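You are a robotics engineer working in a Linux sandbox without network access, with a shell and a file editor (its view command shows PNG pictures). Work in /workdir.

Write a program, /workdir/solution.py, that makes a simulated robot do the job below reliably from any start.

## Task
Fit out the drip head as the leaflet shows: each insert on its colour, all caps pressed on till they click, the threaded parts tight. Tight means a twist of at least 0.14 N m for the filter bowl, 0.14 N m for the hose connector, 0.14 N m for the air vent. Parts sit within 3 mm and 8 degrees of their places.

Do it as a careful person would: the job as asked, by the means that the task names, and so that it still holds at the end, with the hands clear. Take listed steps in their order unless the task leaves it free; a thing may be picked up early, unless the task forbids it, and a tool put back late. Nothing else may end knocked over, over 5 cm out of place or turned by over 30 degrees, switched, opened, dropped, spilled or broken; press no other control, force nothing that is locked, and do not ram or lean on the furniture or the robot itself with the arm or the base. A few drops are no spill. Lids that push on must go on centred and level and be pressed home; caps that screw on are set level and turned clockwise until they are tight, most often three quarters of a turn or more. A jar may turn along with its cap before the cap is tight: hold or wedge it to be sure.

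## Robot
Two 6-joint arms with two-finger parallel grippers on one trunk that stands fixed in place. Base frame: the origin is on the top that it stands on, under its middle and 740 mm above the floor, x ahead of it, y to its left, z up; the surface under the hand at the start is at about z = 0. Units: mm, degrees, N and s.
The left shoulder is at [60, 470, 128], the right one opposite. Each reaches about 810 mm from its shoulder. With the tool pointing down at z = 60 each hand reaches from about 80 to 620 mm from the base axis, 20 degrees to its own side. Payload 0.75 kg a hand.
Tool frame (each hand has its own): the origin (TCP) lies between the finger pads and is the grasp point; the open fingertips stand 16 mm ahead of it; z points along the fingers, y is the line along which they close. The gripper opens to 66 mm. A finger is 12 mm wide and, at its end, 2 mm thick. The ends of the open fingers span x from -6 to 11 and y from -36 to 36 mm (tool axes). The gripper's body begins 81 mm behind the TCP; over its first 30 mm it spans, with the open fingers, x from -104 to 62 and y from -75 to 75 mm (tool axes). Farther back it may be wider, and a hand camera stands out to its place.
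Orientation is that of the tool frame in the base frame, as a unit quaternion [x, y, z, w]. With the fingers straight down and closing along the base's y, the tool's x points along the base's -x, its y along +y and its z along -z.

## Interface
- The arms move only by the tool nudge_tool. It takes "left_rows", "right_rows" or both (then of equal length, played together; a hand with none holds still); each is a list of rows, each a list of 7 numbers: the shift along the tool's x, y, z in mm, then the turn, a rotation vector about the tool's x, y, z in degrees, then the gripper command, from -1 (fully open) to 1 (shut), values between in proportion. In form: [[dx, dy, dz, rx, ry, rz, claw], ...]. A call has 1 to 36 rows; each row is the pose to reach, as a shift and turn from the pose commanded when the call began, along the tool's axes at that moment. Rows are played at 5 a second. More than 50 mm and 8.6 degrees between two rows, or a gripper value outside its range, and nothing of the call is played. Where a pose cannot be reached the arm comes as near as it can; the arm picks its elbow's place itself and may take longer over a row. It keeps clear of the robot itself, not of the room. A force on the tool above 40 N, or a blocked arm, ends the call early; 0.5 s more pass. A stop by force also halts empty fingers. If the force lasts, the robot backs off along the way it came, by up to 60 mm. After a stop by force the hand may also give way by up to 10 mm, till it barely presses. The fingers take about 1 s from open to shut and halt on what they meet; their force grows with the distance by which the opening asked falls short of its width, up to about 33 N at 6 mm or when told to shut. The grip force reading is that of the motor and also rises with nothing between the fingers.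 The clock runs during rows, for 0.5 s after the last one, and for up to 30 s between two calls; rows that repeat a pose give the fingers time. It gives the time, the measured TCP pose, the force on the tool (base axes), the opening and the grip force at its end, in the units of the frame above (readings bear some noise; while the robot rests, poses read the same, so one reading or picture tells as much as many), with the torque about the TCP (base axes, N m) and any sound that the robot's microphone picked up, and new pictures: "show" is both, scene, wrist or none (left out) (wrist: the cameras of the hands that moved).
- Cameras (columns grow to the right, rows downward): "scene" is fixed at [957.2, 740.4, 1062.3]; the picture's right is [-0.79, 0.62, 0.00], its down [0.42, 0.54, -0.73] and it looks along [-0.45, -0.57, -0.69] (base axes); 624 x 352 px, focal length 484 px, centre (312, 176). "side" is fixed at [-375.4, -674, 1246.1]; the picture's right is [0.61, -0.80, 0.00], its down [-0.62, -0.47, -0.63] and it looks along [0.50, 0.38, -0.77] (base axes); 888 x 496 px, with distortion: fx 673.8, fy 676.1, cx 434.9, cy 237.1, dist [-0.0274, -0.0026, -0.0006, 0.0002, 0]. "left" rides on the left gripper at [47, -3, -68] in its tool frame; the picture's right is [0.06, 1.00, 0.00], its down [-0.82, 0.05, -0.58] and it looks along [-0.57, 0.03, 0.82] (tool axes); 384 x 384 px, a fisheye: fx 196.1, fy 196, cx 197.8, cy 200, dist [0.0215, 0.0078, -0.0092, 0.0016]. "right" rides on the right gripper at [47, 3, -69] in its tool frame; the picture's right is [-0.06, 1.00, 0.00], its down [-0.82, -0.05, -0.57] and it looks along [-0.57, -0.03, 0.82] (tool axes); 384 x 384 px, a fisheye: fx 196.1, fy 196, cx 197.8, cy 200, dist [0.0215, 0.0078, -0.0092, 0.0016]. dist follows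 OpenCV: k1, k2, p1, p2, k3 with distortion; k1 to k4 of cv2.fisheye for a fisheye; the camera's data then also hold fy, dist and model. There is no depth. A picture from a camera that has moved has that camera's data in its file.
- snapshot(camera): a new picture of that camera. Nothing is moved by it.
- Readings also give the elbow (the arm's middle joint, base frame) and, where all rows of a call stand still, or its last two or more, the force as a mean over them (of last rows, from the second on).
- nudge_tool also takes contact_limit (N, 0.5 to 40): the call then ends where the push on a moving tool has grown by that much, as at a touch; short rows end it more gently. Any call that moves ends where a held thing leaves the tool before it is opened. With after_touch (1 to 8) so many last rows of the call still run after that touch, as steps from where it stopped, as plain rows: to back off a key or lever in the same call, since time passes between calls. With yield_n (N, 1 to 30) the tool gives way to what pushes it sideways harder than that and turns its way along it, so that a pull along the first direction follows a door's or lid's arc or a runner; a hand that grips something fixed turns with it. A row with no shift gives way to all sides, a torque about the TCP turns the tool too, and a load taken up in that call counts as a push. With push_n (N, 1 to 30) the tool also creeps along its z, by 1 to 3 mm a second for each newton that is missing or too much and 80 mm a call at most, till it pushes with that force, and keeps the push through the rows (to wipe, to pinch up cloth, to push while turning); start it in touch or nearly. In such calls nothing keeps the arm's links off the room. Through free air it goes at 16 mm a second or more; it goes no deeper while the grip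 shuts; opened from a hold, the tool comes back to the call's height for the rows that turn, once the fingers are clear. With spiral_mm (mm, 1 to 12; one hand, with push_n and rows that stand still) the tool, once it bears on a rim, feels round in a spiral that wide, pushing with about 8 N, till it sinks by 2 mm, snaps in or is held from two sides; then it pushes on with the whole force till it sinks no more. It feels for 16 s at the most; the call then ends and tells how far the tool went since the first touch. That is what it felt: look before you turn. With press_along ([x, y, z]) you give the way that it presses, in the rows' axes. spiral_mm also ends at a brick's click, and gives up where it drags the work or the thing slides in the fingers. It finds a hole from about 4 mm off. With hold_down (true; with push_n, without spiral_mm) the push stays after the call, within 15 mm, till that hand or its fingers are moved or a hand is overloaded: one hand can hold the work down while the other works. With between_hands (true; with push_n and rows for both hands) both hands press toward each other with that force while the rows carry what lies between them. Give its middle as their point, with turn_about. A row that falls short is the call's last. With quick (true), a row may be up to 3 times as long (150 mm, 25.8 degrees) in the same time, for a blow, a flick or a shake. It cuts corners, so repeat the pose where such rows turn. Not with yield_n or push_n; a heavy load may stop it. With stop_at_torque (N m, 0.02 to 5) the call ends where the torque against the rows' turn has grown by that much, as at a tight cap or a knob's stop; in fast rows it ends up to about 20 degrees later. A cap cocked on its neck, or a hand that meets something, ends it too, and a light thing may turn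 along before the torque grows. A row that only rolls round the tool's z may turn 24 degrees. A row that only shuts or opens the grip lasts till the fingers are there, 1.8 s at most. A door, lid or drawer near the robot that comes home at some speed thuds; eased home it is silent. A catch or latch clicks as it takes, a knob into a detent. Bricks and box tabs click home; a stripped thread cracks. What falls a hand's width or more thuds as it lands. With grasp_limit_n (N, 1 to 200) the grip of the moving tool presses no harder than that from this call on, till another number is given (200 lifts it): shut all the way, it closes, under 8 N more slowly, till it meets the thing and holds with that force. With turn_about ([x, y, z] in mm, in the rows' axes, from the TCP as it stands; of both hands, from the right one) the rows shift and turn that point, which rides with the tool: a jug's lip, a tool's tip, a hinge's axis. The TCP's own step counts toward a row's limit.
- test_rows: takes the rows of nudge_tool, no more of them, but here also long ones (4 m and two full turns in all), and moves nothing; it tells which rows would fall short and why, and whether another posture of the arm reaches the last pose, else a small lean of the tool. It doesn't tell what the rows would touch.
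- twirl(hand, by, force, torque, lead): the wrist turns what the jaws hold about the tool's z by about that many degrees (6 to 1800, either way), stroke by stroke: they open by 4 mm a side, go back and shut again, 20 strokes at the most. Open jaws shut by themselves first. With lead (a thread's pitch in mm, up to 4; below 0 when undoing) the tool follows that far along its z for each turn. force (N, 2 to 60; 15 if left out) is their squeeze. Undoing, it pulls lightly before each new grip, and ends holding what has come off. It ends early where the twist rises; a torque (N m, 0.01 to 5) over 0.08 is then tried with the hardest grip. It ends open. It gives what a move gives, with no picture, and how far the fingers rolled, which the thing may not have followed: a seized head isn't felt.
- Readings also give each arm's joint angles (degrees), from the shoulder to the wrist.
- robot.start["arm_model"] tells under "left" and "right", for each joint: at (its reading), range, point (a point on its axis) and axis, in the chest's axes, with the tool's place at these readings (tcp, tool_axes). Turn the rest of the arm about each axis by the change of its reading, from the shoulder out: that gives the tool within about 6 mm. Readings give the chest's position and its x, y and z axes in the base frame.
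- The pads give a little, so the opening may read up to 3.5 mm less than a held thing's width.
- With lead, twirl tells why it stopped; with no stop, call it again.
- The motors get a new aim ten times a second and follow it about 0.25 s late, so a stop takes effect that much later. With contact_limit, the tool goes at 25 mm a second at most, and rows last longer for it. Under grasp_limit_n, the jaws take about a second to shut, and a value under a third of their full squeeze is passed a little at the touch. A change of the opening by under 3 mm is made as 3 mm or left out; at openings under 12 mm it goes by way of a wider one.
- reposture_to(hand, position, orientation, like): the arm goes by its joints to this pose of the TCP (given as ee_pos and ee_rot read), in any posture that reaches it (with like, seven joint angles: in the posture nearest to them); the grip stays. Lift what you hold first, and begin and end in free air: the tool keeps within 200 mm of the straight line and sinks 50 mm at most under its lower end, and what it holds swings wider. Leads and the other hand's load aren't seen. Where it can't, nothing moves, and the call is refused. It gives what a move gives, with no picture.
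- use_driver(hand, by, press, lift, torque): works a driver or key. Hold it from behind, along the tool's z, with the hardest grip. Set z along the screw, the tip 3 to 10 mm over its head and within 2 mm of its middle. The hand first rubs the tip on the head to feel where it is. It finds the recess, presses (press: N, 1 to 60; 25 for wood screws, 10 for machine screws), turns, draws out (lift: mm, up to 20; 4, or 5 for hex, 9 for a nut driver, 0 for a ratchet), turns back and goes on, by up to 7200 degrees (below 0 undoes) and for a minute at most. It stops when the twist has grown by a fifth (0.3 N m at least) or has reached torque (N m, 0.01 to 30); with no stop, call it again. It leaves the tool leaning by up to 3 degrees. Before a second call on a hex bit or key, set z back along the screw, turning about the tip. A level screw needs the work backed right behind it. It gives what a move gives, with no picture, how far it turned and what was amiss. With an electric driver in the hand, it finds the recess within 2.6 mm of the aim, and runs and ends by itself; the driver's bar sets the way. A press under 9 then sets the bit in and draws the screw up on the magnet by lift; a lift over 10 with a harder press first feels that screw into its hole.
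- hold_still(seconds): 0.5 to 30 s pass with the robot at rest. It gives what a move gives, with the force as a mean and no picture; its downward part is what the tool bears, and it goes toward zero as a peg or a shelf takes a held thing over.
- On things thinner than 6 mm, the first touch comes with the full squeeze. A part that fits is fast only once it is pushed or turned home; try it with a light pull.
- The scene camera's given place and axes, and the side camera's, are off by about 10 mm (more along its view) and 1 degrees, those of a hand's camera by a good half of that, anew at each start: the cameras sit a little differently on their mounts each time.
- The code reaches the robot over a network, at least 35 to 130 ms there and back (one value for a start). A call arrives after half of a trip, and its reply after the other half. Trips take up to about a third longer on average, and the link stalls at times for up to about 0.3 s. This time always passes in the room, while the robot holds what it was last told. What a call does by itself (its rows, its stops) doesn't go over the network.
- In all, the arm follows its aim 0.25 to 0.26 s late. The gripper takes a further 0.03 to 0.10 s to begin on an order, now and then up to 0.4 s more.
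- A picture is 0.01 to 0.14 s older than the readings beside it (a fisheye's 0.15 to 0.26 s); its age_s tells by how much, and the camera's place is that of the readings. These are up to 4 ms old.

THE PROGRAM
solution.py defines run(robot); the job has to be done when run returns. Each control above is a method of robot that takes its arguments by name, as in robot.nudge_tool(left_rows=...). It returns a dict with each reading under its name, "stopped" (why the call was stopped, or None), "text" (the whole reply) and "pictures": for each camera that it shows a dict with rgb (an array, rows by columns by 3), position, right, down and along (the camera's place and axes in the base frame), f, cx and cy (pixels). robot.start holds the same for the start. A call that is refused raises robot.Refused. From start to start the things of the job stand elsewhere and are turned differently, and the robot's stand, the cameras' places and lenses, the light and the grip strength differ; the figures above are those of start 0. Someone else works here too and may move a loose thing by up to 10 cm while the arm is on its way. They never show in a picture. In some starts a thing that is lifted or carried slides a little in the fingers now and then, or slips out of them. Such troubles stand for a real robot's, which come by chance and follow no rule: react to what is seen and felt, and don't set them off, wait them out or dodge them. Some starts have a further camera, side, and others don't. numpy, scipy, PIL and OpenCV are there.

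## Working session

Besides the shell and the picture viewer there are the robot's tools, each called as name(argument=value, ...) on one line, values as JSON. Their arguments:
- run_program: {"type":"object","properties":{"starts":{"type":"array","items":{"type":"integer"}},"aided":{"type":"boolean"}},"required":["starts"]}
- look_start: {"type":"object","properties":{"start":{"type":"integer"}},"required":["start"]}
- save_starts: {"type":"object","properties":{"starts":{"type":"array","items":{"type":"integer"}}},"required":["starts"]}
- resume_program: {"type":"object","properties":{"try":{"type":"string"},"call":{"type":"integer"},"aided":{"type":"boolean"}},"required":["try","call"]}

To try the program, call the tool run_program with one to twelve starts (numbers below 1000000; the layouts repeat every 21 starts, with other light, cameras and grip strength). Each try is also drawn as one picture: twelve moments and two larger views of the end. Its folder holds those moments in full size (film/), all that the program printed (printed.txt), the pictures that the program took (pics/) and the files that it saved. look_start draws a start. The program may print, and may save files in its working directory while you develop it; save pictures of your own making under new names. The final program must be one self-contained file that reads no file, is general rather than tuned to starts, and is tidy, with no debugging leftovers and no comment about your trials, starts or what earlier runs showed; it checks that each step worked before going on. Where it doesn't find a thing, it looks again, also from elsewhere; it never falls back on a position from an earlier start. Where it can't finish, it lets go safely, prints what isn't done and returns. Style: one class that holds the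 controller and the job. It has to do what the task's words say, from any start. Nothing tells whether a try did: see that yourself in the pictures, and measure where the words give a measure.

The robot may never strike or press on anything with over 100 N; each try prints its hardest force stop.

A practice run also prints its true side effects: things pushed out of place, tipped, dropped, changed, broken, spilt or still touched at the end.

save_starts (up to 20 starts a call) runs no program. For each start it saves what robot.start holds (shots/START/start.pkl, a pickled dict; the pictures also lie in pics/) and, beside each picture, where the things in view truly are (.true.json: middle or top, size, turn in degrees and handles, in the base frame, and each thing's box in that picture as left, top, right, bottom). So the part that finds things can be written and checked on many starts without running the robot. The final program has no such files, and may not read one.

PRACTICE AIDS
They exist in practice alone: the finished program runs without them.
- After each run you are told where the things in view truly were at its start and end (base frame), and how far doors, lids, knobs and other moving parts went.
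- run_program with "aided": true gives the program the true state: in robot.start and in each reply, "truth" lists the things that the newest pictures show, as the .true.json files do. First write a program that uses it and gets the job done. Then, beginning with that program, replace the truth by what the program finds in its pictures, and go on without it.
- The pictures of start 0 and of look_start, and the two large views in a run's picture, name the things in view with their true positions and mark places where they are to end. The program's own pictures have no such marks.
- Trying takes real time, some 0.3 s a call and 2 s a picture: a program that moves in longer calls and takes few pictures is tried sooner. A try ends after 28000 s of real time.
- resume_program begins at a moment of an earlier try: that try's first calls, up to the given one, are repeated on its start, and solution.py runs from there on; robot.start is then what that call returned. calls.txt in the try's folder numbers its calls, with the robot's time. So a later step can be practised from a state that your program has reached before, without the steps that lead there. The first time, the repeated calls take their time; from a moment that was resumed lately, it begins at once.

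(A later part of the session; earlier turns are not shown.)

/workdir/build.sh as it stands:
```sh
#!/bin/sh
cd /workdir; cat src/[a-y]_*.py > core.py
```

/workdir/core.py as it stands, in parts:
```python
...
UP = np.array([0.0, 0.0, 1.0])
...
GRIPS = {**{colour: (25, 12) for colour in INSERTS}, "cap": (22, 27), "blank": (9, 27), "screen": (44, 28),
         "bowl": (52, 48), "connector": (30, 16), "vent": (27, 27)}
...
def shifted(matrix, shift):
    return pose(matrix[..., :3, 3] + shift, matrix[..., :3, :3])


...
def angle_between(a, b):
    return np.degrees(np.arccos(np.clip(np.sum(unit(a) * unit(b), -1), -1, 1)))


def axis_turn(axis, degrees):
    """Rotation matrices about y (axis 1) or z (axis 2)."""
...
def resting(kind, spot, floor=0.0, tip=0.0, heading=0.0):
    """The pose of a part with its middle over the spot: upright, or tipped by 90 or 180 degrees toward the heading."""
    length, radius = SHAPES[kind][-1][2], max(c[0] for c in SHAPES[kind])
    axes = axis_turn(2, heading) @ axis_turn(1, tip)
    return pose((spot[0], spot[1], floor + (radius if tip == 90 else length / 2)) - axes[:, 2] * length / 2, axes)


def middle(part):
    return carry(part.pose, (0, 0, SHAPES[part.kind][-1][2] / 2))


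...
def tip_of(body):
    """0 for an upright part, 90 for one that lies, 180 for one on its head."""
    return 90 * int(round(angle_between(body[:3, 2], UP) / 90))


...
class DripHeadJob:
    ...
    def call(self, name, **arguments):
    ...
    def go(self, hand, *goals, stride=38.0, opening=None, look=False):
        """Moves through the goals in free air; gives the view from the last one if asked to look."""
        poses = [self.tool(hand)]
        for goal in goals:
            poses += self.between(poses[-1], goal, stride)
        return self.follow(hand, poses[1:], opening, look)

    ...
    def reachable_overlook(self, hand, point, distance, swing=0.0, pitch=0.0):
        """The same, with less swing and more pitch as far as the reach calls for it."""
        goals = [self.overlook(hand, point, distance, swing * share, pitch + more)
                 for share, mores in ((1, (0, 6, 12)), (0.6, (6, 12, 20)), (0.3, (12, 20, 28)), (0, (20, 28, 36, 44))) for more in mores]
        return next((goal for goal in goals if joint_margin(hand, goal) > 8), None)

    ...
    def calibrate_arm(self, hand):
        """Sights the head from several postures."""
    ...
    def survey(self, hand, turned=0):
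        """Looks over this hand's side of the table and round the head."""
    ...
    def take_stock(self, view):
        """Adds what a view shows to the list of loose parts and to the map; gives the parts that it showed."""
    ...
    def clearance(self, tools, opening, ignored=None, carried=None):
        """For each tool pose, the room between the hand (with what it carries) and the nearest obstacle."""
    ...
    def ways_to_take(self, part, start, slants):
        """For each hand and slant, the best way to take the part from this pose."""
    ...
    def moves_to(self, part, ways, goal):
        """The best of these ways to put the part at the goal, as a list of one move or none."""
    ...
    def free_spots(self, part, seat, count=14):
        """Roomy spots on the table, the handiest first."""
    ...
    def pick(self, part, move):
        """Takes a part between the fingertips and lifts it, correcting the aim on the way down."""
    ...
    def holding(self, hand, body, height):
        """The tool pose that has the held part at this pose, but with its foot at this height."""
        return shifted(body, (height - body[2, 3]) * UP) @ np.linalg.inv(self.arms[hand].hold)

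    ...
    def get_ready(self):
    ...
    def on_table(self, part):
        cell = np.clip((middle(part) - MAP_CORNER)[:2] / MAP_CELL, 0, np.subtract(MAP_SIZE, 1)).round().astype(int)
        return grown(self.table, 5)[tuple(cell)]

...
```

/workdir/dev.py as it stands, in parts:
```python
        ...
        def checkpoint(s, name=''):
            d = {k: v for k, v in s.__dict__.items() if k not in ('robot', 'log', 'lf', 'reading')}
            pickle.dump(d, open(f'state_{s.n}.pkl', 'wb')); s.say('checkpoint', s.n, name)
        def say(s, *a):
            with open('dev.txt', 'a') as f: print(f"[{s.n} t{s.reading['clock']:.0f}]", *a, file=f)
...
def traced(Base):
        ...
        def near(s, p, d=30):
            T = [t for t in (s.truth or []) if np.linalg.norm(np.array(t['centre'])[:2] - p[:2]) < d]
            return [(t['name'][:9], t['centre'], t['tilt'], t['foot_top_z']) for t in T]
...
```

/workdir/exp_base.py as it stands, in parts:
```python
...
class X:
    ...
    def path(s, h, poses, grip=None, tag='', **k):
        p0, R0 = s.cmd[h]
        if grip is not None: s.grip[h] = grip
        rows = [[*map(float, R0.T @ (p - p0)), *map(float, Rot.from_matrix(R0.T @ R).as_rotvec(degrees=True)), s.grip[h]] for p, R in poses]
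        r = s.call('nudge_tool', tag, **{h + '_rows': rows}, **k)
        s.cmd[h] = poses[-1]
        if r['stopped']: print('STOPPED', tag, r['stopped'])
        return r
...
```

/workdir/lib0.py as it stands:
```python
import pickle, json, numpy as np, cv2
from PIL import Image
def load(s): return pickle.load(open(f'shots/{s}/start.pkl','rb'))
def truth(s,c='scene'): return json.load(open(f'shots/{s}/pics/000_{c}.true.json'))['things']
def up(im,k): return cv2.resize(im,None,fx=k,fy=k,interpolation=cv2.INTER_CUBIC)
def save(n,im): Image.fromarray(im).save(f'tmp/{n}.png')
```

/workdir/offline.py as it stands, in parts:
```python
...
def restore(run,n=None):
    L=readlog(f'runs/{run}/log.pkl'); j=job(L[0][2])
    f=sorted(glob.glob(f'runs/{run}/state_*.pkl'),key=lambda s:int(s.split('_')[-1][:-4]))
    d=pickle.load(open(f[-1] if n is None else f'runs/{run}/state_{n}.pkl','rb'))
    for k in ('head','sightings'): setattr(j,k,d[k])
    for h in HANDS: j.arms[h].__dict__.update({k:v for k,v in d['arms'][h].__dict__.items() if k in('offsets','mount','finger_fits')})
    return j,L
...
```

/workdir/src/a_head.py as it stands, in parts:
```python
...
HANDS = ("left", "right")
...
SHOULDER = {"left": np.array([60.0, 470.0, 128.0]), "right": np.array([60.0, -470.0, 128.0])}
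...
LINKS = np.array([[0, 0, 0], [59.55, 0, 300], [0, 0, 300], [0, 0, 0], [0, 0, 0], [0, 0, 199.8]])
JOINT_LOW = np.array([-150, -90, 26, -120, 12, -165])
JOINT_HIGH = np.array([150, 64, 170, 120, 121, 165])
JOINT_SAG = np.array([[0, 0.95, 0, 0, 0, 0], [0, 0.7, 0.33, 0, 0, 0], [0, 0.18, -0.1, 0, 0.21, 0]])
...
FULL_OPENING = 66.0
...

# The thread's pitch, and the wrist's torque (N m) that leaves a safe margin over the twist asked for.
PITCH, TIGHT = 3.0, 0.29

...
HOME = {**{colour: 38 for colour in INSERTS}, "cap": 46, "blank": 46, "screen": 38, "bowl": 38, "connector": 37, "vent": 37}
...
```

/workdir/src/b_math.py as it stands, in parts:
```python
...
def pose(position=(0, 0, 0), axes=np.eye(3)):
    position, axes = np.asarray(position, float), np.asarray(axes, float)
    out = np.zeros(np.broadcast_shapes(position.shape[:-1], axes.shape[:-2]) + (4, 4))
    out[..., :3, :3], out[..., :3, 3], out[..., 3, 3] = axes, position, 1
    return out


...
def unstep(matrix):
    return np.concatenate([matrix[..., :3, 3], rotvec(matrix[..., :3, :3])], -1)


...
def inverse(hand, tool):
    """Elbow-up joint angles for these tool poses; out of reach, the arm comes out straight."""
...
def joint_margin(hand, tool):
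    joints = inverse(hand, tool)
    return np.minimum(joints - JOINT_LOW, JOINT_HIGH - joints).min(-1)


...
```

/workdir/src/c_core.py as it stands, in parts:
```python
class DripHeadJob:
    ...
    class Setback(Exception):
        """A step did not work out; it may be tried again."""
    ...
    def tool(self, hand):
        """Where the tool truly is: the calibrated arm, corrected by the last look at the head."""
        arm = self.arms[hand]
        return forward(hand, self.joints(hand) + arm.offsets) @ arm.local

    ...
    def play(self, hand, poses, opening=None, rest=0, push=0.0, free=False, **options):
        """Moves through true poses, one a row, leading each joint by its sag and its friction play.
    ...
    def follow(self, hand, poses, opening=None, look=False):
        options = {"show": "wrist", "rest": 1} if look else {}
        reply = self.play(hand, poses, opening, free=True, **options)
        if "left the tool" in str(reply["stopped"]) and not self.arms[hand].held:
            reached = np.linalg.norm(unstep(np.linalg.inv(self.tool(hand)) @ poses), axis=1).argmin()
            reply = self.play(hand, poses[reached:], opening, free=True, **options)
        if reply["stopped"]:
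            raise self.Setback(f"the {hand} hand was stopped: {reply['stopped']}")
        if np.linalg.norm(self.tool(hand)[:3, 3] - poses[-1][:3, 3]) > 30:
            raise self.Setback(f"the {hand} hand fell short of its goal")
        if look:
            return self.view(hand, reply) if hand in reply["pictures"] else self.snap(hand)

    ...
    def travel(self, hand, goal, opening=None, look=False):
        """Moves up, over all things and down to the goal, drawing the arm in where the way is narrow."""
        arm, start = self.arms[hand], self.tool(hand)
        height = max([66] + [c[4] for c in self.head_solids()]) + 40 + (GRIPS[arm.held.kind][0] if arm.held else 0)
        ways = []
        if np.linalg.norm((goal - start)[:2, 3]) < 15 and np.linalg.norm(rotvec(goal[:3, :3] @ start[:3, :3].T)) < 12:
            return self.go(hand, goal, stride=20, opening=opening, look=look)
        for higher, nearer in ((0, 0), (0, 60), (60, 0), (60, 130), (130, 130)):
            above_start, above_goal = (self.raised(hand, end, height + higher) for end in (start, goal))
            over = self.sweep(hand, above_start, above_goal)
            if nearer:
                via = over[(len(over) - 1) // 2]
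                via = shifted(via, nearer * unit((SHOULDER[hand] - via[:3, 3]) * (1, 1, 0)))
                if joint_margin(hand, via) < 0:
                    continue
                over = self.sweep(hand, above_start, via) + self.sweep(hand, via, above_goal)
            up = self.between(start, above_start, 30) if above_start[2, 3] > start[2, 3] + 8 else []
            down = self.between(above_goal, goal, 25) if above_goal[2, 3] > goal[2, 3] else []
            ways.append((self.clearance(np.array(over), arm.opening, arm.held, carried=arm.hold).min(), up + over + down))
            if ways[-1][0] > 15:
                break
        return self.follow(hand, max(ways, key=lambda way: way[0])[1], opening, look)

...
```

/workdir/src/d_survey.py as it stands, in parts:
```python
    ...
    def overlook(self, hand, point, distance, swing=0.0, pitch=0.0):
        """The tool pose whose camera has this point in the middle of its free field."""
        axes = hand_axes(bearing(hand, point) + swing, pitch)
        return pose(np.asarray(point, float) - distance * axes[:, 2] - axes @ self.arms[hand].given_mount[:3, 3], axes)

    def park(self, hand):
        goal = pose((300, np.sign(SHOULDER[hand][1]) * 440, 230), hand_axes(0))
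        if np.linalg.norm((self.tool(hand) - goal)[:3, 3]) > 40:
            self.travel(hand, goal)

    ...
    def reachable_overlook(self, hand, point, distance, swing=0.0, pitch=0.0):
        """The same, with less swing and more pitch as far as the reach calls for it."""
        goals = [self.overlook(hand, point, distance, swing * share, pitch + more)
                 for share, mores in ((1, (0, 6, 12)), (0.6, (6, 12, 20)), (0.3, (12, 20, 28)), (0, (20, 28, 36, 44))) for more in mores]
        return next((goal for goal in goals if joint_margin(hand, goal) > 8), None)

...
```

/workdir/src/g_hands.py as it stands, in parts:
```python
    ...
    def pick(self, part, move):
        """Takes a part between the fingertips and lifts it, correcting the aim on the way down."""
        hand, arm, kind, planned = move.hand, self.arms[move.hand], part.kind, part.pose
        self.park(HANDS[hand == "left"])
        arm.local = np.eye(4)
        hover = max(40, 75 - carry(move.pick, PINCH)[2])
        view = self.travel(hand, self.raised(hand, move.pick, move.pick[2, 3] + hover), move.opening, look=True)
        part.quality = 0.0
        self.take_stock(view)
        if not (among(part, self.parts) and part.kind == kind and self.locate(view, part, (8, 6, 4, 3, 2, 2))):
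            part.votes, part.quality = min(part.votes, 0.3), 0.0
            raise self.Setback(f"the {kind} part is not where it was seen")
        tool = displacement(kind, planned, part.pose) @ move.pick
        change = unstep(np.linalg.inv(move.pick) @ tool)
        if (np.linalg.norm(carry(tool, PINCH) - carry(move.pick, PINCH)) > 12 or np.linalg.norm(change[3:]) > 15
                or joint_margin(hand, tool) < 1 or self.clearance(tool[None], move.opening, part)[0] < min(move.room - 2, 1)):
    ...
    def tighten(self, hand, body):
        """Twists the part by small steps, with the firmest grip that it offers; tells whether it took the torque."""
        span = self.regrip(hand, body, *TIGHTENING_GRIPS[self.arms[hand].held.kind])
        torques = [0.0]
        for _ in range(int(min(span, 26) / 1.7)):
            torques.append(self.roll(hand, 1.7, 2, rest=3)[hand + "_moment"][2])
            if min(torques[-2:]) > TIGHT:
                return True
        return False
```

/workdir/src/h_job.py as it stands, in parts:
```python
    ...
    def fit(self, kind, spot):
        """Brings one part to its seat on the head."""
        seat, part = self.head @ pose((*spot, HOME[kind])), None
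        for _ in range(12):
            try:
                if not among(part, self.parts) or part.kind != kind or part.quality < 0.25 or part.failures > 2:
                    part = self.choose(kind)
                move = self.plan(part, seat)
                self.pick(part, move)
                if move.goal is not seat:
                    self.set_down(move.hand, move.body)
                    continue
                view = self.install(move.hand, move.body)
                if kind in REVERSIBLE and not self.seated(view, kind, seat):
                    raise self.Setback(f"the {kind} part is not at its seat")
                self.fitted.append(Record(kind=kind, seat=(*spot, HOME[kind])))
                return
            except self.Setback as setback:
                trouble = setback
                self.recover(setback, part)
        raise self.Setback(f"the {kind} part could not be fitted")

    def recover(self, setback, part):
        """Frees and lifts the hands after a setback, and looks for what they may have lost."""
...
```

```bash
cd /workdir && python3 stats.py 015 | cut -c1-330; grep -A40 "===== connector" runs/015_start0/dev.txt | grep roll | cut -c1-200; cat runs/015_start0/printed.txt | head; cat t17.py
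```

```text
015_start0 | retries {('cap', '182'): 2} | press c12 c12 c12 c12 b12 b12 | seated 0.9 
   tq b0.24 b0.24 b0.28 b0.3 b0.29 b0.3 b0.32 c0.31 c0.29 c0.23 c0.3 c0.34 v0.2 v0.22 v0.28 v0.24 v0.29 v0.3 v0.33 
   q6 162 162 162 -70 158 158 158 -70 -37 160 160 160 -72
     125:cap d[ 1.9 -0.2 -2.3] ax[-0. -0.] (53, 0.72)
015_start10 | retries {} | press  | seated 0 
   tq  
   q6 
015_start11 | retries {} | press c12 c12 c21 c12 b12 b12 | seated 0.89 
   tq b0.26 b0.32 b0.26 b0.3 b0.26 b0.5 b0.6 c0.26 c0.33 c0.27 c0.31 c0.37 v0.25 v0.23 v0.24 v0.29 v0.31 v0.47 
   q6 163 163 163 -64 160 160 160 -64 -35 162 161 161 -64
     138:cap d[-3.2 -0.1  0.6] ax[ 2.9 -0. ] (37, 0.44)
     139:cap d[ 3.6 -0.2 -0.9] ax[-1.1  0. ] (40, 0.48)
     151:cap d[0. 0. 0.] ax[0. 0.] None
015_start13 | retries {} | press c12 c12 c12 c12 c21 c12 b12 b12 | seated 0.89 
   tq b0.25 b0.27 b0.27 b0.3 b0.28 b0.32 b0.29 b0.48 b0.78 c0.29 c0.27 c0.32 c0.38 v0.25 v0.31 v0.28 v0.35 v0.34 
   q6 164 164 164 -50 164 164 164 -63 -46 161 161 161 -65
     110:yellow d[-0.4 -0.1  2.4] ax[-49.6   0. ] (39, 0.68)
     193:cap d[ 1.2 -0.1 -2.2] ax[-1.7 -0. ] (51, 0.63)
015_start15 | retries {} | press c12 c12 c12 b12 b12 | seated 0.89 
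   tq b0.28 b0.32 b0.29 b0.28 b0.28 b0.48 b0.64 c0.29 c0.22 c0.34 c0.22 c0.54 c0.63 v0.29 v0.27 v0.28 v0.25 v0.3 v0.33 
   q6 160 160 160 -65 160 160 160 -63 -45 162 162 163 -63
015_start19 | retries {} | press c12 c12 c12 b12 b12 | seated 0.89 
   tq b0.29 b0.33 b0.25 b0.29 b0.33 b0.59 c0.31 c0.25 c0.32 c0.36 v0.26 v0.4 v0.38 
   q6 164 164 164 -61 165 165 165 -59 -34 162 162 162 -56
     133:cap d[0. 0. 0.] ax[0. 0.] None
     134:cap d[ 1.1 -0.1 -3.6] ax[-0.6  0. ] (51, 0.62)
015_start20 | retries {} | press y8 c12 c12 c21 c12 c12 c12 c12 b12 b12 | seated 0.89 
   tq b0.3 b0.29 b0.31 b0.31 c0.3 c0.34 v0.28 v0.33 v0.28 v0.29 v0.3 v0.32 
   q6 156 156 156 -68 158 157 158 -54 -37 159 159 159 -62
     158:cap d[ 2.4 -0.2  0.7] ax[-1.7  0.6] (67, 0.74)
     185:cap d[ 0.9  0.1 -2.6] ax[-22.2   0.6] (48, 0.56)
015_start9 | retries {} | press c12 c12 c12 c12 c21 | seated 0.85 
   tq  
   q6 
     153:cap d[ 0.6  0.  -2.7] ax[-1.1  0. ] (59, 0.74)
[300 t586]   roll 325 q6 158 z 42.0 F [6.0, -10.4, 11.2] M [0.22, 0.44, 0.09] w 14.6
[308 t606]   roll 325 q6 158 z 39.7 F [1.9, -2.3, 10.7] M [0.06, -0.08, 0.09] w 14.6
[316 t625]   roll 325 q6 158 z 36.5 F [0.8, -5.2, 7.6] M [-0.01, -0.11, 0.05] w 14.6
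[324 t640]   roll 325 q6 -70 z 36.7 F [-0.1, 0.2, -0.7] M [-0.12, -0.19, -0.26] w 14.6
[328 t643]   roll 34 q6 -37 z 81.4 F [2.0, -1.6, -7.8] M [-0.29, -0.25, -0.03] w 23.7
[331 t648]   roll 2 q6 -36 z 39.6 F [-1.9, 5.2, 4.3] M [-0.33, -0.21, 0.31] w 29.9
[332 t650]   roll 2 q6 -35 z 39.5 F [-2.3, 5.1, 4.2] M [-0.24, -0.23, 0.29] w 29.9
[333 t651]   roll 2 q6 -33 z 39.5 F [-0.9, 1.9, 6.2] M [0.18, -0.23, 0.23] w 29.9
[334 t652]   roll 2 q6 -31 z 39.5 F [-6.1, 9.4, 2.7] M [-0.35, -0.25, 0.3] w 29.9
[335 t654]   roll 2 q6 -30 z 39.4 F [0.9, 1.0, 8.8] M [0.05, 0.27, 0.34] w 29.9
[347 t685]   roll 325 q6 160 z 41.0 F [-6.3, 8.1, -0.1] M [-0.34, -0.45, 0.1] w 25.5
[355 t706]   roll 325 q6 160 z 37.9 F [2.9, -4.9, 8.5] M [0.4, 0.13, 0.05] w 25.5
from offline import *
import sys
runs=sys.argv[1:] or ['008_start13','008_start23','008_start9','008_start1']+[f'007_start{s}' for s in (0,6,10,11,15,19,20)]
NAMES={'red flow insert':'red','blue flow insert':'blue','yellow flow insert':'yellow','filter screen':'screen','clear outlet cap':'cap','blanking cap':'blank','filter bowl':'bowl'}
for run in runs:
    j,L=restore(run); T=L[0][2]['truth']; t0=time.time()
    for v in views(j,L,'survey'): j.take_stock(v)
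    j.raise_walls(); P=list(j.parts); msg=[]
    for t in T:
        k=NAMES.get(t['name']); c=[p for p in P if p.kind==k and np.linalg.norm(middle(p)[:2]-t['centre'][:2])<24]
        if not c: msg.append(f"MISS {k} {t['centre']}"); continue
        p=c[0]; P=[q for q in P if q is not p]
        if (t['tilt']>45)!=(p.pose[2,2]<.5): msg.append(f"STANCE {k} {t['centre']}")
        if p.votes<.3: msg.append(f"weak {k} {t['centre']} {p.votes:.2f}")
    print(run,round(time.time()-t0),msg,[(p.kind,*middle(p).round().astype(int).tolist(),round(float(p.votes),2)) for p in P])
```

```bash
cd /workdir && cp -r src src_bak_015 && python3 - <<'E'
import re
def sub(f,a,b,n=1):
    s=open(f).read(); assert s.count(a)>=1,(f,a); open(f,'w').write(s.replace(a,b) if n==0 else s.replace(a,b,n))
sub('src/a_head.py','JOINT_LOW = np.array([-150, -90, 26, -120, 12, -165])\nJOINT_HIGH = np.array([150, 64, 170, 120, 121, 165])',
 'JOINT_LOW = np.array([-150, -90, 42, -120, 12, -165])\nJOINT_HIGH = np.array([150, 64, 151, 120, 121, 165])\nELBOW_ROOM = 128.0')
sub('src/a_head.py',"""# The thread's pitch, and the wrist's torque (N m) that leaves a safe margin over the twist asked for.
PITCH, TIGHT = 3.0, 0.29""","""# The thread's pitch; the wrist's torque (N m) that holds its friction and the twist asked for, and that at a hard stop.
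PITCH, TIGHT, HARD_STOP = 3.0, 0.27, 0.36""")
sub('src/b_math.py','''    joints = inverse(hand, tool)
    return np.minimum(joints - JOINT_LOW, JOINT_HIGH - joints).min(-1)''','''    """Degrees to the nearest joint limit, or to where the elbow leans too far out to the robot's side."""
    joints = inverse(hand, tool)
    lean = LINKS[1, 2] * np.prod(np.sin(np.radians(joints[..., :2])), -1) * np.sign(SHOULDER[hand][1])
    return np.minimum(np.minimum(joints - JOINT_LOW, JOINT_HIGH - joints).min(-1), (ELBOW_ROOM - lean) / 3)''')
sub('src/c_core.py','''        options = {"show": "wrist", "rest": 1} if look else {}
        reply = self.play(hand, poses, opening, free=True, **options)
        if "left the tool" in str(reply["stopped"]) and not self.arms[hand].held:
            reached = np.linalg.norm(unstep(np.linalg.inv(self.tool(hand)) @ poses), axis=1).argmin()
            reply = self.play(hand, poses[reached:], opening, free=True, **options)
        if reply["stopped"]:
            raise self.Setback(f"the {hand} hand was stopped: {reply['stopped']}")
''','''        """Plays poses in free air, and backs off if it meets something. A stretched arm's friction may read as a force."""
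        options = {"show": "wrist", "rest": 1} if look else {}
        poses, reached = [self.tool(hand), *poses], 1
        for _ in range(3):
            reply = self.play(hand, poses[reached:], opening, free=True, **options)
            stop = reply["stopped"] or ""
            reached = np.linalg.norm(unstep(np.linalg.inv(self.tool(hand)) @ poses), axis=1).argmin()
            if not ("left the tool" in stop and not self.arms[hand].held or "force" in stop and self.joints(hand)[2] < 60):
                break
        if stop:
            if "left the tool" not in stop:
                self.play(hand, poses[max(0, reached - 2):reached + 1][::-1])
            raise self.Setback(f"the {hand} hand was stopped: {stop}")
''')
sub('src/c_core.py','''            ways.append((self.clearance(np.array(over), arm.opening, arm.held, carried=arm.hold).min(), up + over + down))''',
'''            room = self.clearance(np.array(over), arm.opening, arm.held, carried=arm.hold).min()
            ways.append((room + 3 * min(0, joint_margin(hand, np.array(over)).min()), up + over + down))''')
sub('src/d_survey.py','''        """The same, with less swing and more pitch as far as the reach calls for it."""
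        goals = [self.overlook(hand, point, distance, swing * share, pitch + more)
                 for share, mores in ((1, (0, 6, 12)), (0.6, (6, 12, 20)), (0.3, (12, 20, 28)), (0, (20, 28, 36, 44))) for more in mores]
        return next((goal for goal in goals if joint_margin(hand, goal) > 8), None)''',
'''        """The same, with less swing and another pitch as far as the reach calls for it."""
        goals = [self.overlook(hand, point, distance, swing * share, pitch + more) for share, mores in
                 ((1, (0, 6, -6, 12)), (0.6, (6, -6, 12, -12, 20)), (0.3, (12, 20, 28)), (0, (-12, -20, 20, 28, 36, 44)))
                 for more in mores]
        return next((goal for goal in goals if joint_margin(hand, goal) > 10), None)''')
sub('src/d_survey.py','''        self.park(HANDS[hand == "left"])
        return self.travel(hand, goal, FULL_OPENING, look=True)''','''        try:
            self.park(HANDS[hand == "left"])
            return self.travel(hand, goal, FULL_OPENING, look=True)
        except self.Setback:
            return None''')
sub('src/g_hands.py','''            if min(torques[-2:]) > TIGHT:
                return True
        return False''','''            if min(torques[-2:]) > HARD_STOP or torques[-1] > 1.25 * HARD_STOP:
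                return True
        return len(torques) > 12 and np.median(torques[-12:]) > TIGHT''')
sub('src/h_job.py','''        seat, part = self.head @ pose((*spot, HOME[kind])), None
        for _ in range(12):
            try:
''','''        seat, part, trouble = self.head @ pose((*spot, HOME[kind])), None, None
        for _ in range(20):
            try:
                if trouble:
                    self.recover(trouble, part)
                    trouble = None
''')
sub('src/h_job.py','''                trouble = setback
                self.recover(setback, part)
        raise self.Setback(f"the {kind} part could not be fitted")''','''                trouble = setback
        raise self.Setback(f"the {kind} part could not be fitted ({trouble})")''')
E
./build.sh; python3 t31.py 015_start0 015_start9 015_start11 015_start13 015_start15 015_start19 015_start20 008_start23 008_start1 007_start6 007_start10 2>&1 | cut -c1-330
```

```text
015_start0 6.9 blu:r0(4) red:r0(4) yel:r12(7) yel:r0(4) blu:r0(8) red:r12(17) cap:r24(2) cap:r0(0) cap:r12(1) cap:r0(0) cap:r12(1) cap:r12(3) bla:r0(0) bla:r0(0) scr:l-12(3) bow:l0(2)s325/325 con:l0(0)s325/85 ven:l0(0)s325/325
015_start9 8.1 blu:r0(5) red:r0(4) yel:l0(6) yel:r-24(14) blu:r0(5) red:r90(30)>r48(18)>r12(8) cap:r24(2) cap:r0(0) cap:r12(1) cap:r0(0) cap:r0(2) cap:r-24(4) bla:r0(0) bla:r0(0) scr:l0(0) bow:l12(7)>l0(0)s325/325 con:l0(0)s325/85 ven:l0(0)s325/325
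015_start11 6.7 blu:r0(4) red:r0(4) yel:r-12(9) yel:r0(4) blu:r12(7) red:r12(22) cap:r0(0) cap:r0(1) cap:r12(1) cap:r0(0) cap:r12(1) cap:r-24(4) bla:r0(0) bla:r0(0) scr:l12(1) bow:l0(0)s325/325 con:l24(9)>l0(0)s325/85 ven:l0(0)s325/325
015_start13 7.8 blu:r-12(11) red:r0(5) yel:r0(4) yel:r61(23)>r0(4) blu:r61(20)>r0(4) red:r0(4) cap:r0(0) cap:r0(0) cap:r0(0) cap:r-24(2) cap:r0(1) cap:r0(0) bla:r0(0) bla:r0(1) scr:l12(2) bow:FAIL[444. 290.  33.] con:l0(0)s325/85 ven:r12(8)>l0(0)s325/325
015_start15 3.9 blu:r0(5) red:r0(4) yel:r0(4) yel:r0(5) blu:r0(4) red:r0(4) cap:r12(1) cap:r0(0) cap:r0(0) cap:r-12(1) cap:r-12(2) cap:r-24(5) bla:r0(0) bla:r0(0) scr:l-12(3) bow:l0(0)s325/325 con:l0(1)s325/85 ven:l0(0)s325/325
015_start19 4.0 blu:r0(4) red:r0(4) yel:r12(7) yel:r0(6) blu:r0(6) red:r-12(9) cap:l36(4) cap:r0(0) cap:r12(1) cap:r0(0) cap:r12(1) cap:r-24(4) bla:r0(0) bla:r0(0) scr:l0(0) bow:l0(0)s325/325 con:l0(1)s325/85 ven:l0(0)s325/325
015_start20 9.4 blu:r0(4) red:r0(4) yel:r12(7) yel:r0(4) blu:r-12(11) red:r-90(26)>r48(19)>l12(8) cap:r0(0) cap:r0(0) cap:l12(3) cap:r-12(1) cap:r-24(6) cap:r-24(4) bla:r0(0) bla:r0(0) scr:l0(0) bow:l0(0)s325/325 con:l0(0)s325/85 ven:l0(0)s325/325
008_start23 4.5 blu:r0(4) red:r0(4) yel:r-24(15) yel:r-12(7) blu:r0(4) red:r0(7) cap:r0(0) cap:r0(1) cap:r-24(6) cap:r24(2) cap:r12(2) cap:r12(1) bla:r0(0) bla:r-12(4) scr:l12(1) bow:l0(6)s325/325 con:l0(0)s325/85 ven:l0(0)s325/325
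008_start1 4.8 blu:r0(4) red:r0(4) yel:l0(6) yel:r-12(8) blu:r0(5) red:r12(8) cap:r0(0) cap:r0(0) cap:r12(1) cap:r0(0) cap:r0(1) cap:l24(2) bla:r0(0) bla:r24(4) scr:l0(0) bow:l0(0)s325/325 con:l0(2)s325/85 ven:l0(0)s325/325
007_start6 5.7 blu:r0(4) red:r0(4) yel:r12(7) yel:r61(19)>r0(4) blu:r0(5) red:r12(8) cap:l24(4) cap:r24(2) cap:r12(1) cap:r0(0) cap:r12(1) cap:r12(2) bla:r0(0) bla:r-12(5) scr:l0(0) bow:l0(2)s325/325 con:l0(0)s325/85 ven:l0(0)s325/325
007_start10 7.1 blu:r0(4) red:r0(4) yel:r12(7) yel:r0(7) blu:r90(32)>r-48(19)>r0(5) red:r12(8) cap:r0(0) cap:r0(0) cap:r12(2) cap:r-24(5) cap:r12(1) cap:l24(2) bla:r0(0) bla:r24(4) scr:l0(0) bow:l0(0)s325/325 con:l12(7)>l0(0)s325/85 ven:l0(0)s325/325
```

```bash
cd /workdir && cat > ed.py <<'E'
def sub(f,a,b):
    f=f if '/' in f or f.startswith('dev') else 'src/'+[x for x in __import__('os').listdir('src') if x.startswith(f+'_')][0]
    s=open(f).read(); assert s.count(a)==1,(f,s.count(a),a); open(f,'w').write(s.replace(a,b))
E
python3 - <<'E'
from ed import sub
sub('a','[-150, -90, 42,','[-150, -90, 26,')
sub('a','ELBOW_ROOM = 128.0','ELBOW_ROOM, ELBOW_BENT = 128.0, 54.0')
sub('b','''def hand_axes(''','''def stretch(hand, tool):
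    """By how many degrees the elbow is straighter than is good: its friction then reads as a large force on the tool."""
    return np.maximum(ELBOW_BENT - inverse(hand, tool)[..., 2], 0)


def hand_axes(''')
sub('c','''        """Plays poses in free air, and backs off if it meets something. A stretched arm's friction may read as a force."""''','''        """Plays poses in free air, and backs off if it meets something."""''')
sub('c','''"force" in stop and self.joints(hand)[2] < 60)''','''"force" in stop and stretch(hand, poses[reached]))''')
sub('c','''        reached = joint_margin(hand, ladder) > 5
''','''        reached = (joint_margin(hand, ladder) > 3) & ((stretch(hand, ladder) < 6) | (ladder[:, 2, 3] < low[2, 3] + 70))
''')
sub('d','if joint_margin(hand, goal) > 10), None)','if joint_margin(hand, goal) > 8 and not stretch(hand, goal)), None)')
sub('f','''                + np.abs(joints[:, 5]) / 120 + np.abs(joints[:, 3]) / 40
''','''                + 0.015 * stretch(hand, shifted(tools, 55 * UP)) ** 2 + np.abs(joints[:, 5]) / 120 + np.abs(joints[:, 3]) / 40
''')
sub('f','count=14','count=30')
E
./build.sh; python3 t31.py 015_start0 015_start9 015_start13 015_start15 015_start20 008_start23 007_start10 2>&1 | cut -c1-330
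python3 - <<'E'
import sys; sys.path.insert(0,'/workdir')
from offline import *
for run in ['015_start0','015_start13','015_start15','007_start10']:
    j,L=restore(run); j.walls=None; out=[]
    def look_at(hand,point,distance,swing=0.,pitch=0.):
        g=j.reachable_overlook(hand,point,distance,swing,pitch); out.append('-' if g is None else '%d/%d'%(angle_between(g[:3,2],-UP),inverse(hand,g)[2]))
    j.look_at=look_at
    for h in HANDS:
        try: j.calibrate_arm(h)
        except Exception as e: print(e)
        print(run,h,'cal',out); out.clear(); j.survey(h); print('   survey',out); out.clear()
E
```

```text
015_start0 7.0 blu:r0(4) red:r0(4) yel:r12(7) yel:r0(4) blu:r0(7) red:r12(16) cap:r24(2) cap:r0(0) cap:r0(0) cap:r0(0) cap:r0(0) cap:r12(2) bla:r0(0) bla:r0(0) scr:l-12(3) bow:l0(0)s325/325 con:l0(0)s325/85 ven:l0(0)s325/325
015_start9 8.5 blu:r0(5) red:r0(4) yel:l0(4) yel:r-24(14) blu:r0(4) red:r90(30)>r48(18)>r12(7) cap:r12(1) cap:r0(0) cap:r0(0) cap:r0(0) cap:r0(0) cap:r-24(4) bla:r0(0) bla:r0(0) scr:l0(0) bow:l0(3)s325/325 con:l0(0)s325/85 ven:l0(0)s325/325
015_start13 6.9 blu:r-12(11) red:r0(5) yel:r0(4) yel:r61(23)>r0(4) blu:r61(20)>r0(4) red:r0(4) cap:r0(0) cap:r0(0) cap:r0(0) cap:r-24(2) cap:r0(1) cap:r0(0) bla:r0(0) bla:r0(1) scr:l12(2) bow:l0(10)s325/325 con:l0(0)s325/85 ven:r12(7)>l0(0)s325/325
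015_start15 4.2 blu:r0(5) red:r0(4) yel:r0(4) yel:r0(5) blu:r0(4) red:r0(4) cap:r12(1) cap:r0(0) cap:r0(0) cap:r-12(1) cap:r-12(2) cap:r-24(5) bla:r0(0) bla:r0(0) scr:l-12(2) bow:l0(0)s325/325 con:l0(1)s325/85 ven:l0(0)s325/325
015_start20 10.8 blu:r0(4) red:r0(4) yel:r0(6) yel:r0(4) blu:r-12(11) red:r-90(25)>r-48(17)>r12(7) cap:r0(0) cap:r0(0) cap:l12(2) cap:r-12(1) cap:r-24(6) cap:r-12(4) bla:r0(0) bla:r0(0) scr:l0(0) bow:l0(0)s325/325 con:l0(0)s325/85 ven:l0(0)s325/325
008_start23 4.8 blu:r0(4) red:r0(4) yel:r-24(15) yel:r-12(7) blu:r0(4) red:r0(4) cap:r0(0) cap:r0(1) cap:r-24(6) cap:r24(2) cap:r12(1) cap:r0(0) bla:r0(0) bla:r-12(4) scr:l0(0) bow:l0(1)s325/325 con:l0(0)s325/85 ven:l0(0)s325/325
007_start10 8.8 blu:r0(4) red:r0(4) yel:r0(4) yel:r0(7) blu:r90(27)>r-48(18)>r0(4) red:r12(7) cap:r0(0) cap:r0(0) cap:r0(0) cap:r-24(5) cap:r0(0) cap:l24(2) bla:r0(0) bla:r12(3) scr:l0(0) bow:l0(0)s325/325 con:l0(2)s325/85 ven:l0(0)s325/325
015_start0 left cal ['28/72', '20/62', '30/56', '25/72', '20/68', '25/66', '20/70']
   survey ['0/59', '0/59', '0/104', '0/126', '6/122', '0/121', '0/76', '0/70', '0/104', '0/102', '6/54', '20/58']
015_start0 right cal ['6/65', '0/77', '10/74', '25/102', '0/73', '5/75', '8/57']
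   survey ['0/59', '0/59', '0/104', '0/126', '6/122', '0/121', '0/76', '0/70', '0/104', '0/102', '6/65', '20/73']
015_start13 left cal ['36/65', '36/70', '38/59', '31/57', '28/56', '33/58', '28/63']
   survey ['0/59', '0/59', '0/104', '0/127', '6/122', '0/121', '0/76', '0/70', '0/104', '0/102', '12/54', '28/60']
015_start13 right cal ['0/89', '0/105', '10/104', '25/124', '0/103', '5/104', '8/91']
   survey ['0/59', '0/59', '0/104', '0/126', '6/122', '0/121', '0/76', '0/70', '0/104', '0/102', '0/83', '0/62']
015_start15 left cal ['28/65', '20/56', '30/59', '25/64', '20/60', '25/58', '20/64']
   survey ['0/59', '0/59', '0/104', '0/127', '6/122', '0/121', '0/76', '0/70', '0/104', '0/102', '6/56', '20/56']
015_start15 right cal ['0/78', '0/96', '10/94', '25/117', '0/93', '5/94', '8/81']
   survey ['0/59', '0/59', '0/104', '0/126', '6/122', '6/115', '0/77', '0/70', '0/104', '0/102', '0/76', '6/64']
007_start10 left cal ['20/54', '20/63', '30/57', '25/73', '20/69', '25/67', '20/72']
   survey ['0/59', '0/59', '0/104', '0/126', '6/122', '0/121', '0/76', '0/70', '0/104', '0/102', '6/57', '20/60']
007_start10 right cal ['6/64', '0/77', '10/74', '25/102', '0/72', '5/74', '8/56']
   survey ['0/58', '0/58', '0/104', '0/126', '6/122', '0/121', '0/76', '0/70', '0/104', '0/102', '6/64', '20/72']
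```

```bash
cd /workdir && python3 - <<'E'
from ed import sub
sub('d','20 * (side > 0)','50 * (side > 0)')
E
cat > exp_drop.py <<'E'
def run(robot):
    class X(traced(DripHeadJob)):
        def run(s):
            rng = np.random.default_rng(int(os.getcwd().split('start')[-1]))
            s.get_ready(); done = []
            for kind in ['bowl', 'connector', 'vent', 'screen', 'blank', 'blank', 'cap', 'cap', 'cap', 'cap', 'red', 'blue']:
                P = [p for p in s.parts if p.kind == kind and p.votes > .3 and tip_of(p.pose) == 0 and s.on_table(p) and not any(np.linalg.norm(middle(p)[:2] - d[:2]) < 45 for d in done)]
                if not P: continue
                part = P[0]
                try:
                    s.tag = 'pick'
                    spots = s.free_spots(part, part.pose); ways = s.ways_to_take(part, part.pose, (0, 12, -12))
                    move = next(m for sp in spots for m in s.moves_to(part, ways, resting(kind, sp)))
                    s.pick(part, move); hand = move.hand; arm = s.arms[hand]
                    goal = s.holding(hand, move.body, rng.choice([45, 80, 106])); d = axis_turn(2, rng.uniform(0, 360))[:, 0] * rng.choice([0, 30])
                    s.travel(hand, shifted(goal, -2 * d))
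                    s.go(hand, shifted(goal, d), stride=30, opening=GRIPS[kind][1] + 16); arm.held = arm.hold = None
                    s.call('hold_still', seconds=2); s.tag = 'drop_' + kind
                    at = s.tool(hand)[:3, 3] * (1, 1, 0); s.say('DROP', kind, goal[:3, 3], d)
                    known = [middle(p) for p in s.parts]
                    for dist, sw in ((200, 0), (150, 50)):
                        v = s.look_at(hand, at, dist, sw)
                        if v:
                            shown = s.take_stock(v)
                            new = [p for p in shown if min(np.linalg.norm(middle(p) - k) for k in known) > 20]
                            s.say('   new', [(p.kind, *middle(p).round().astype(int).tolist(), tip_of(p.pose)) for p in new])
                            if new: at = middle(new[0]) * (1, 1, 0)
                    done.append(at); s.say('   truth', s.near(at, 60))
                except (s.Setback, StopIteration) as e:
                    s.say('fail', kind, e)
                    try: s.recover(e, part)
                    except s.Setback: pass
            s.checkpoint()
    try: X(robot).run()
    except Exception: open('dev.txt', 'a').write(traceback.format_exc())
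E
./build.sh; { cat core.py; echo; sed -e '/from core import/d' dev.py; cat exp_drop.py; } > solution.py; python3 -c "import solution"
```

```text
(no output)
```

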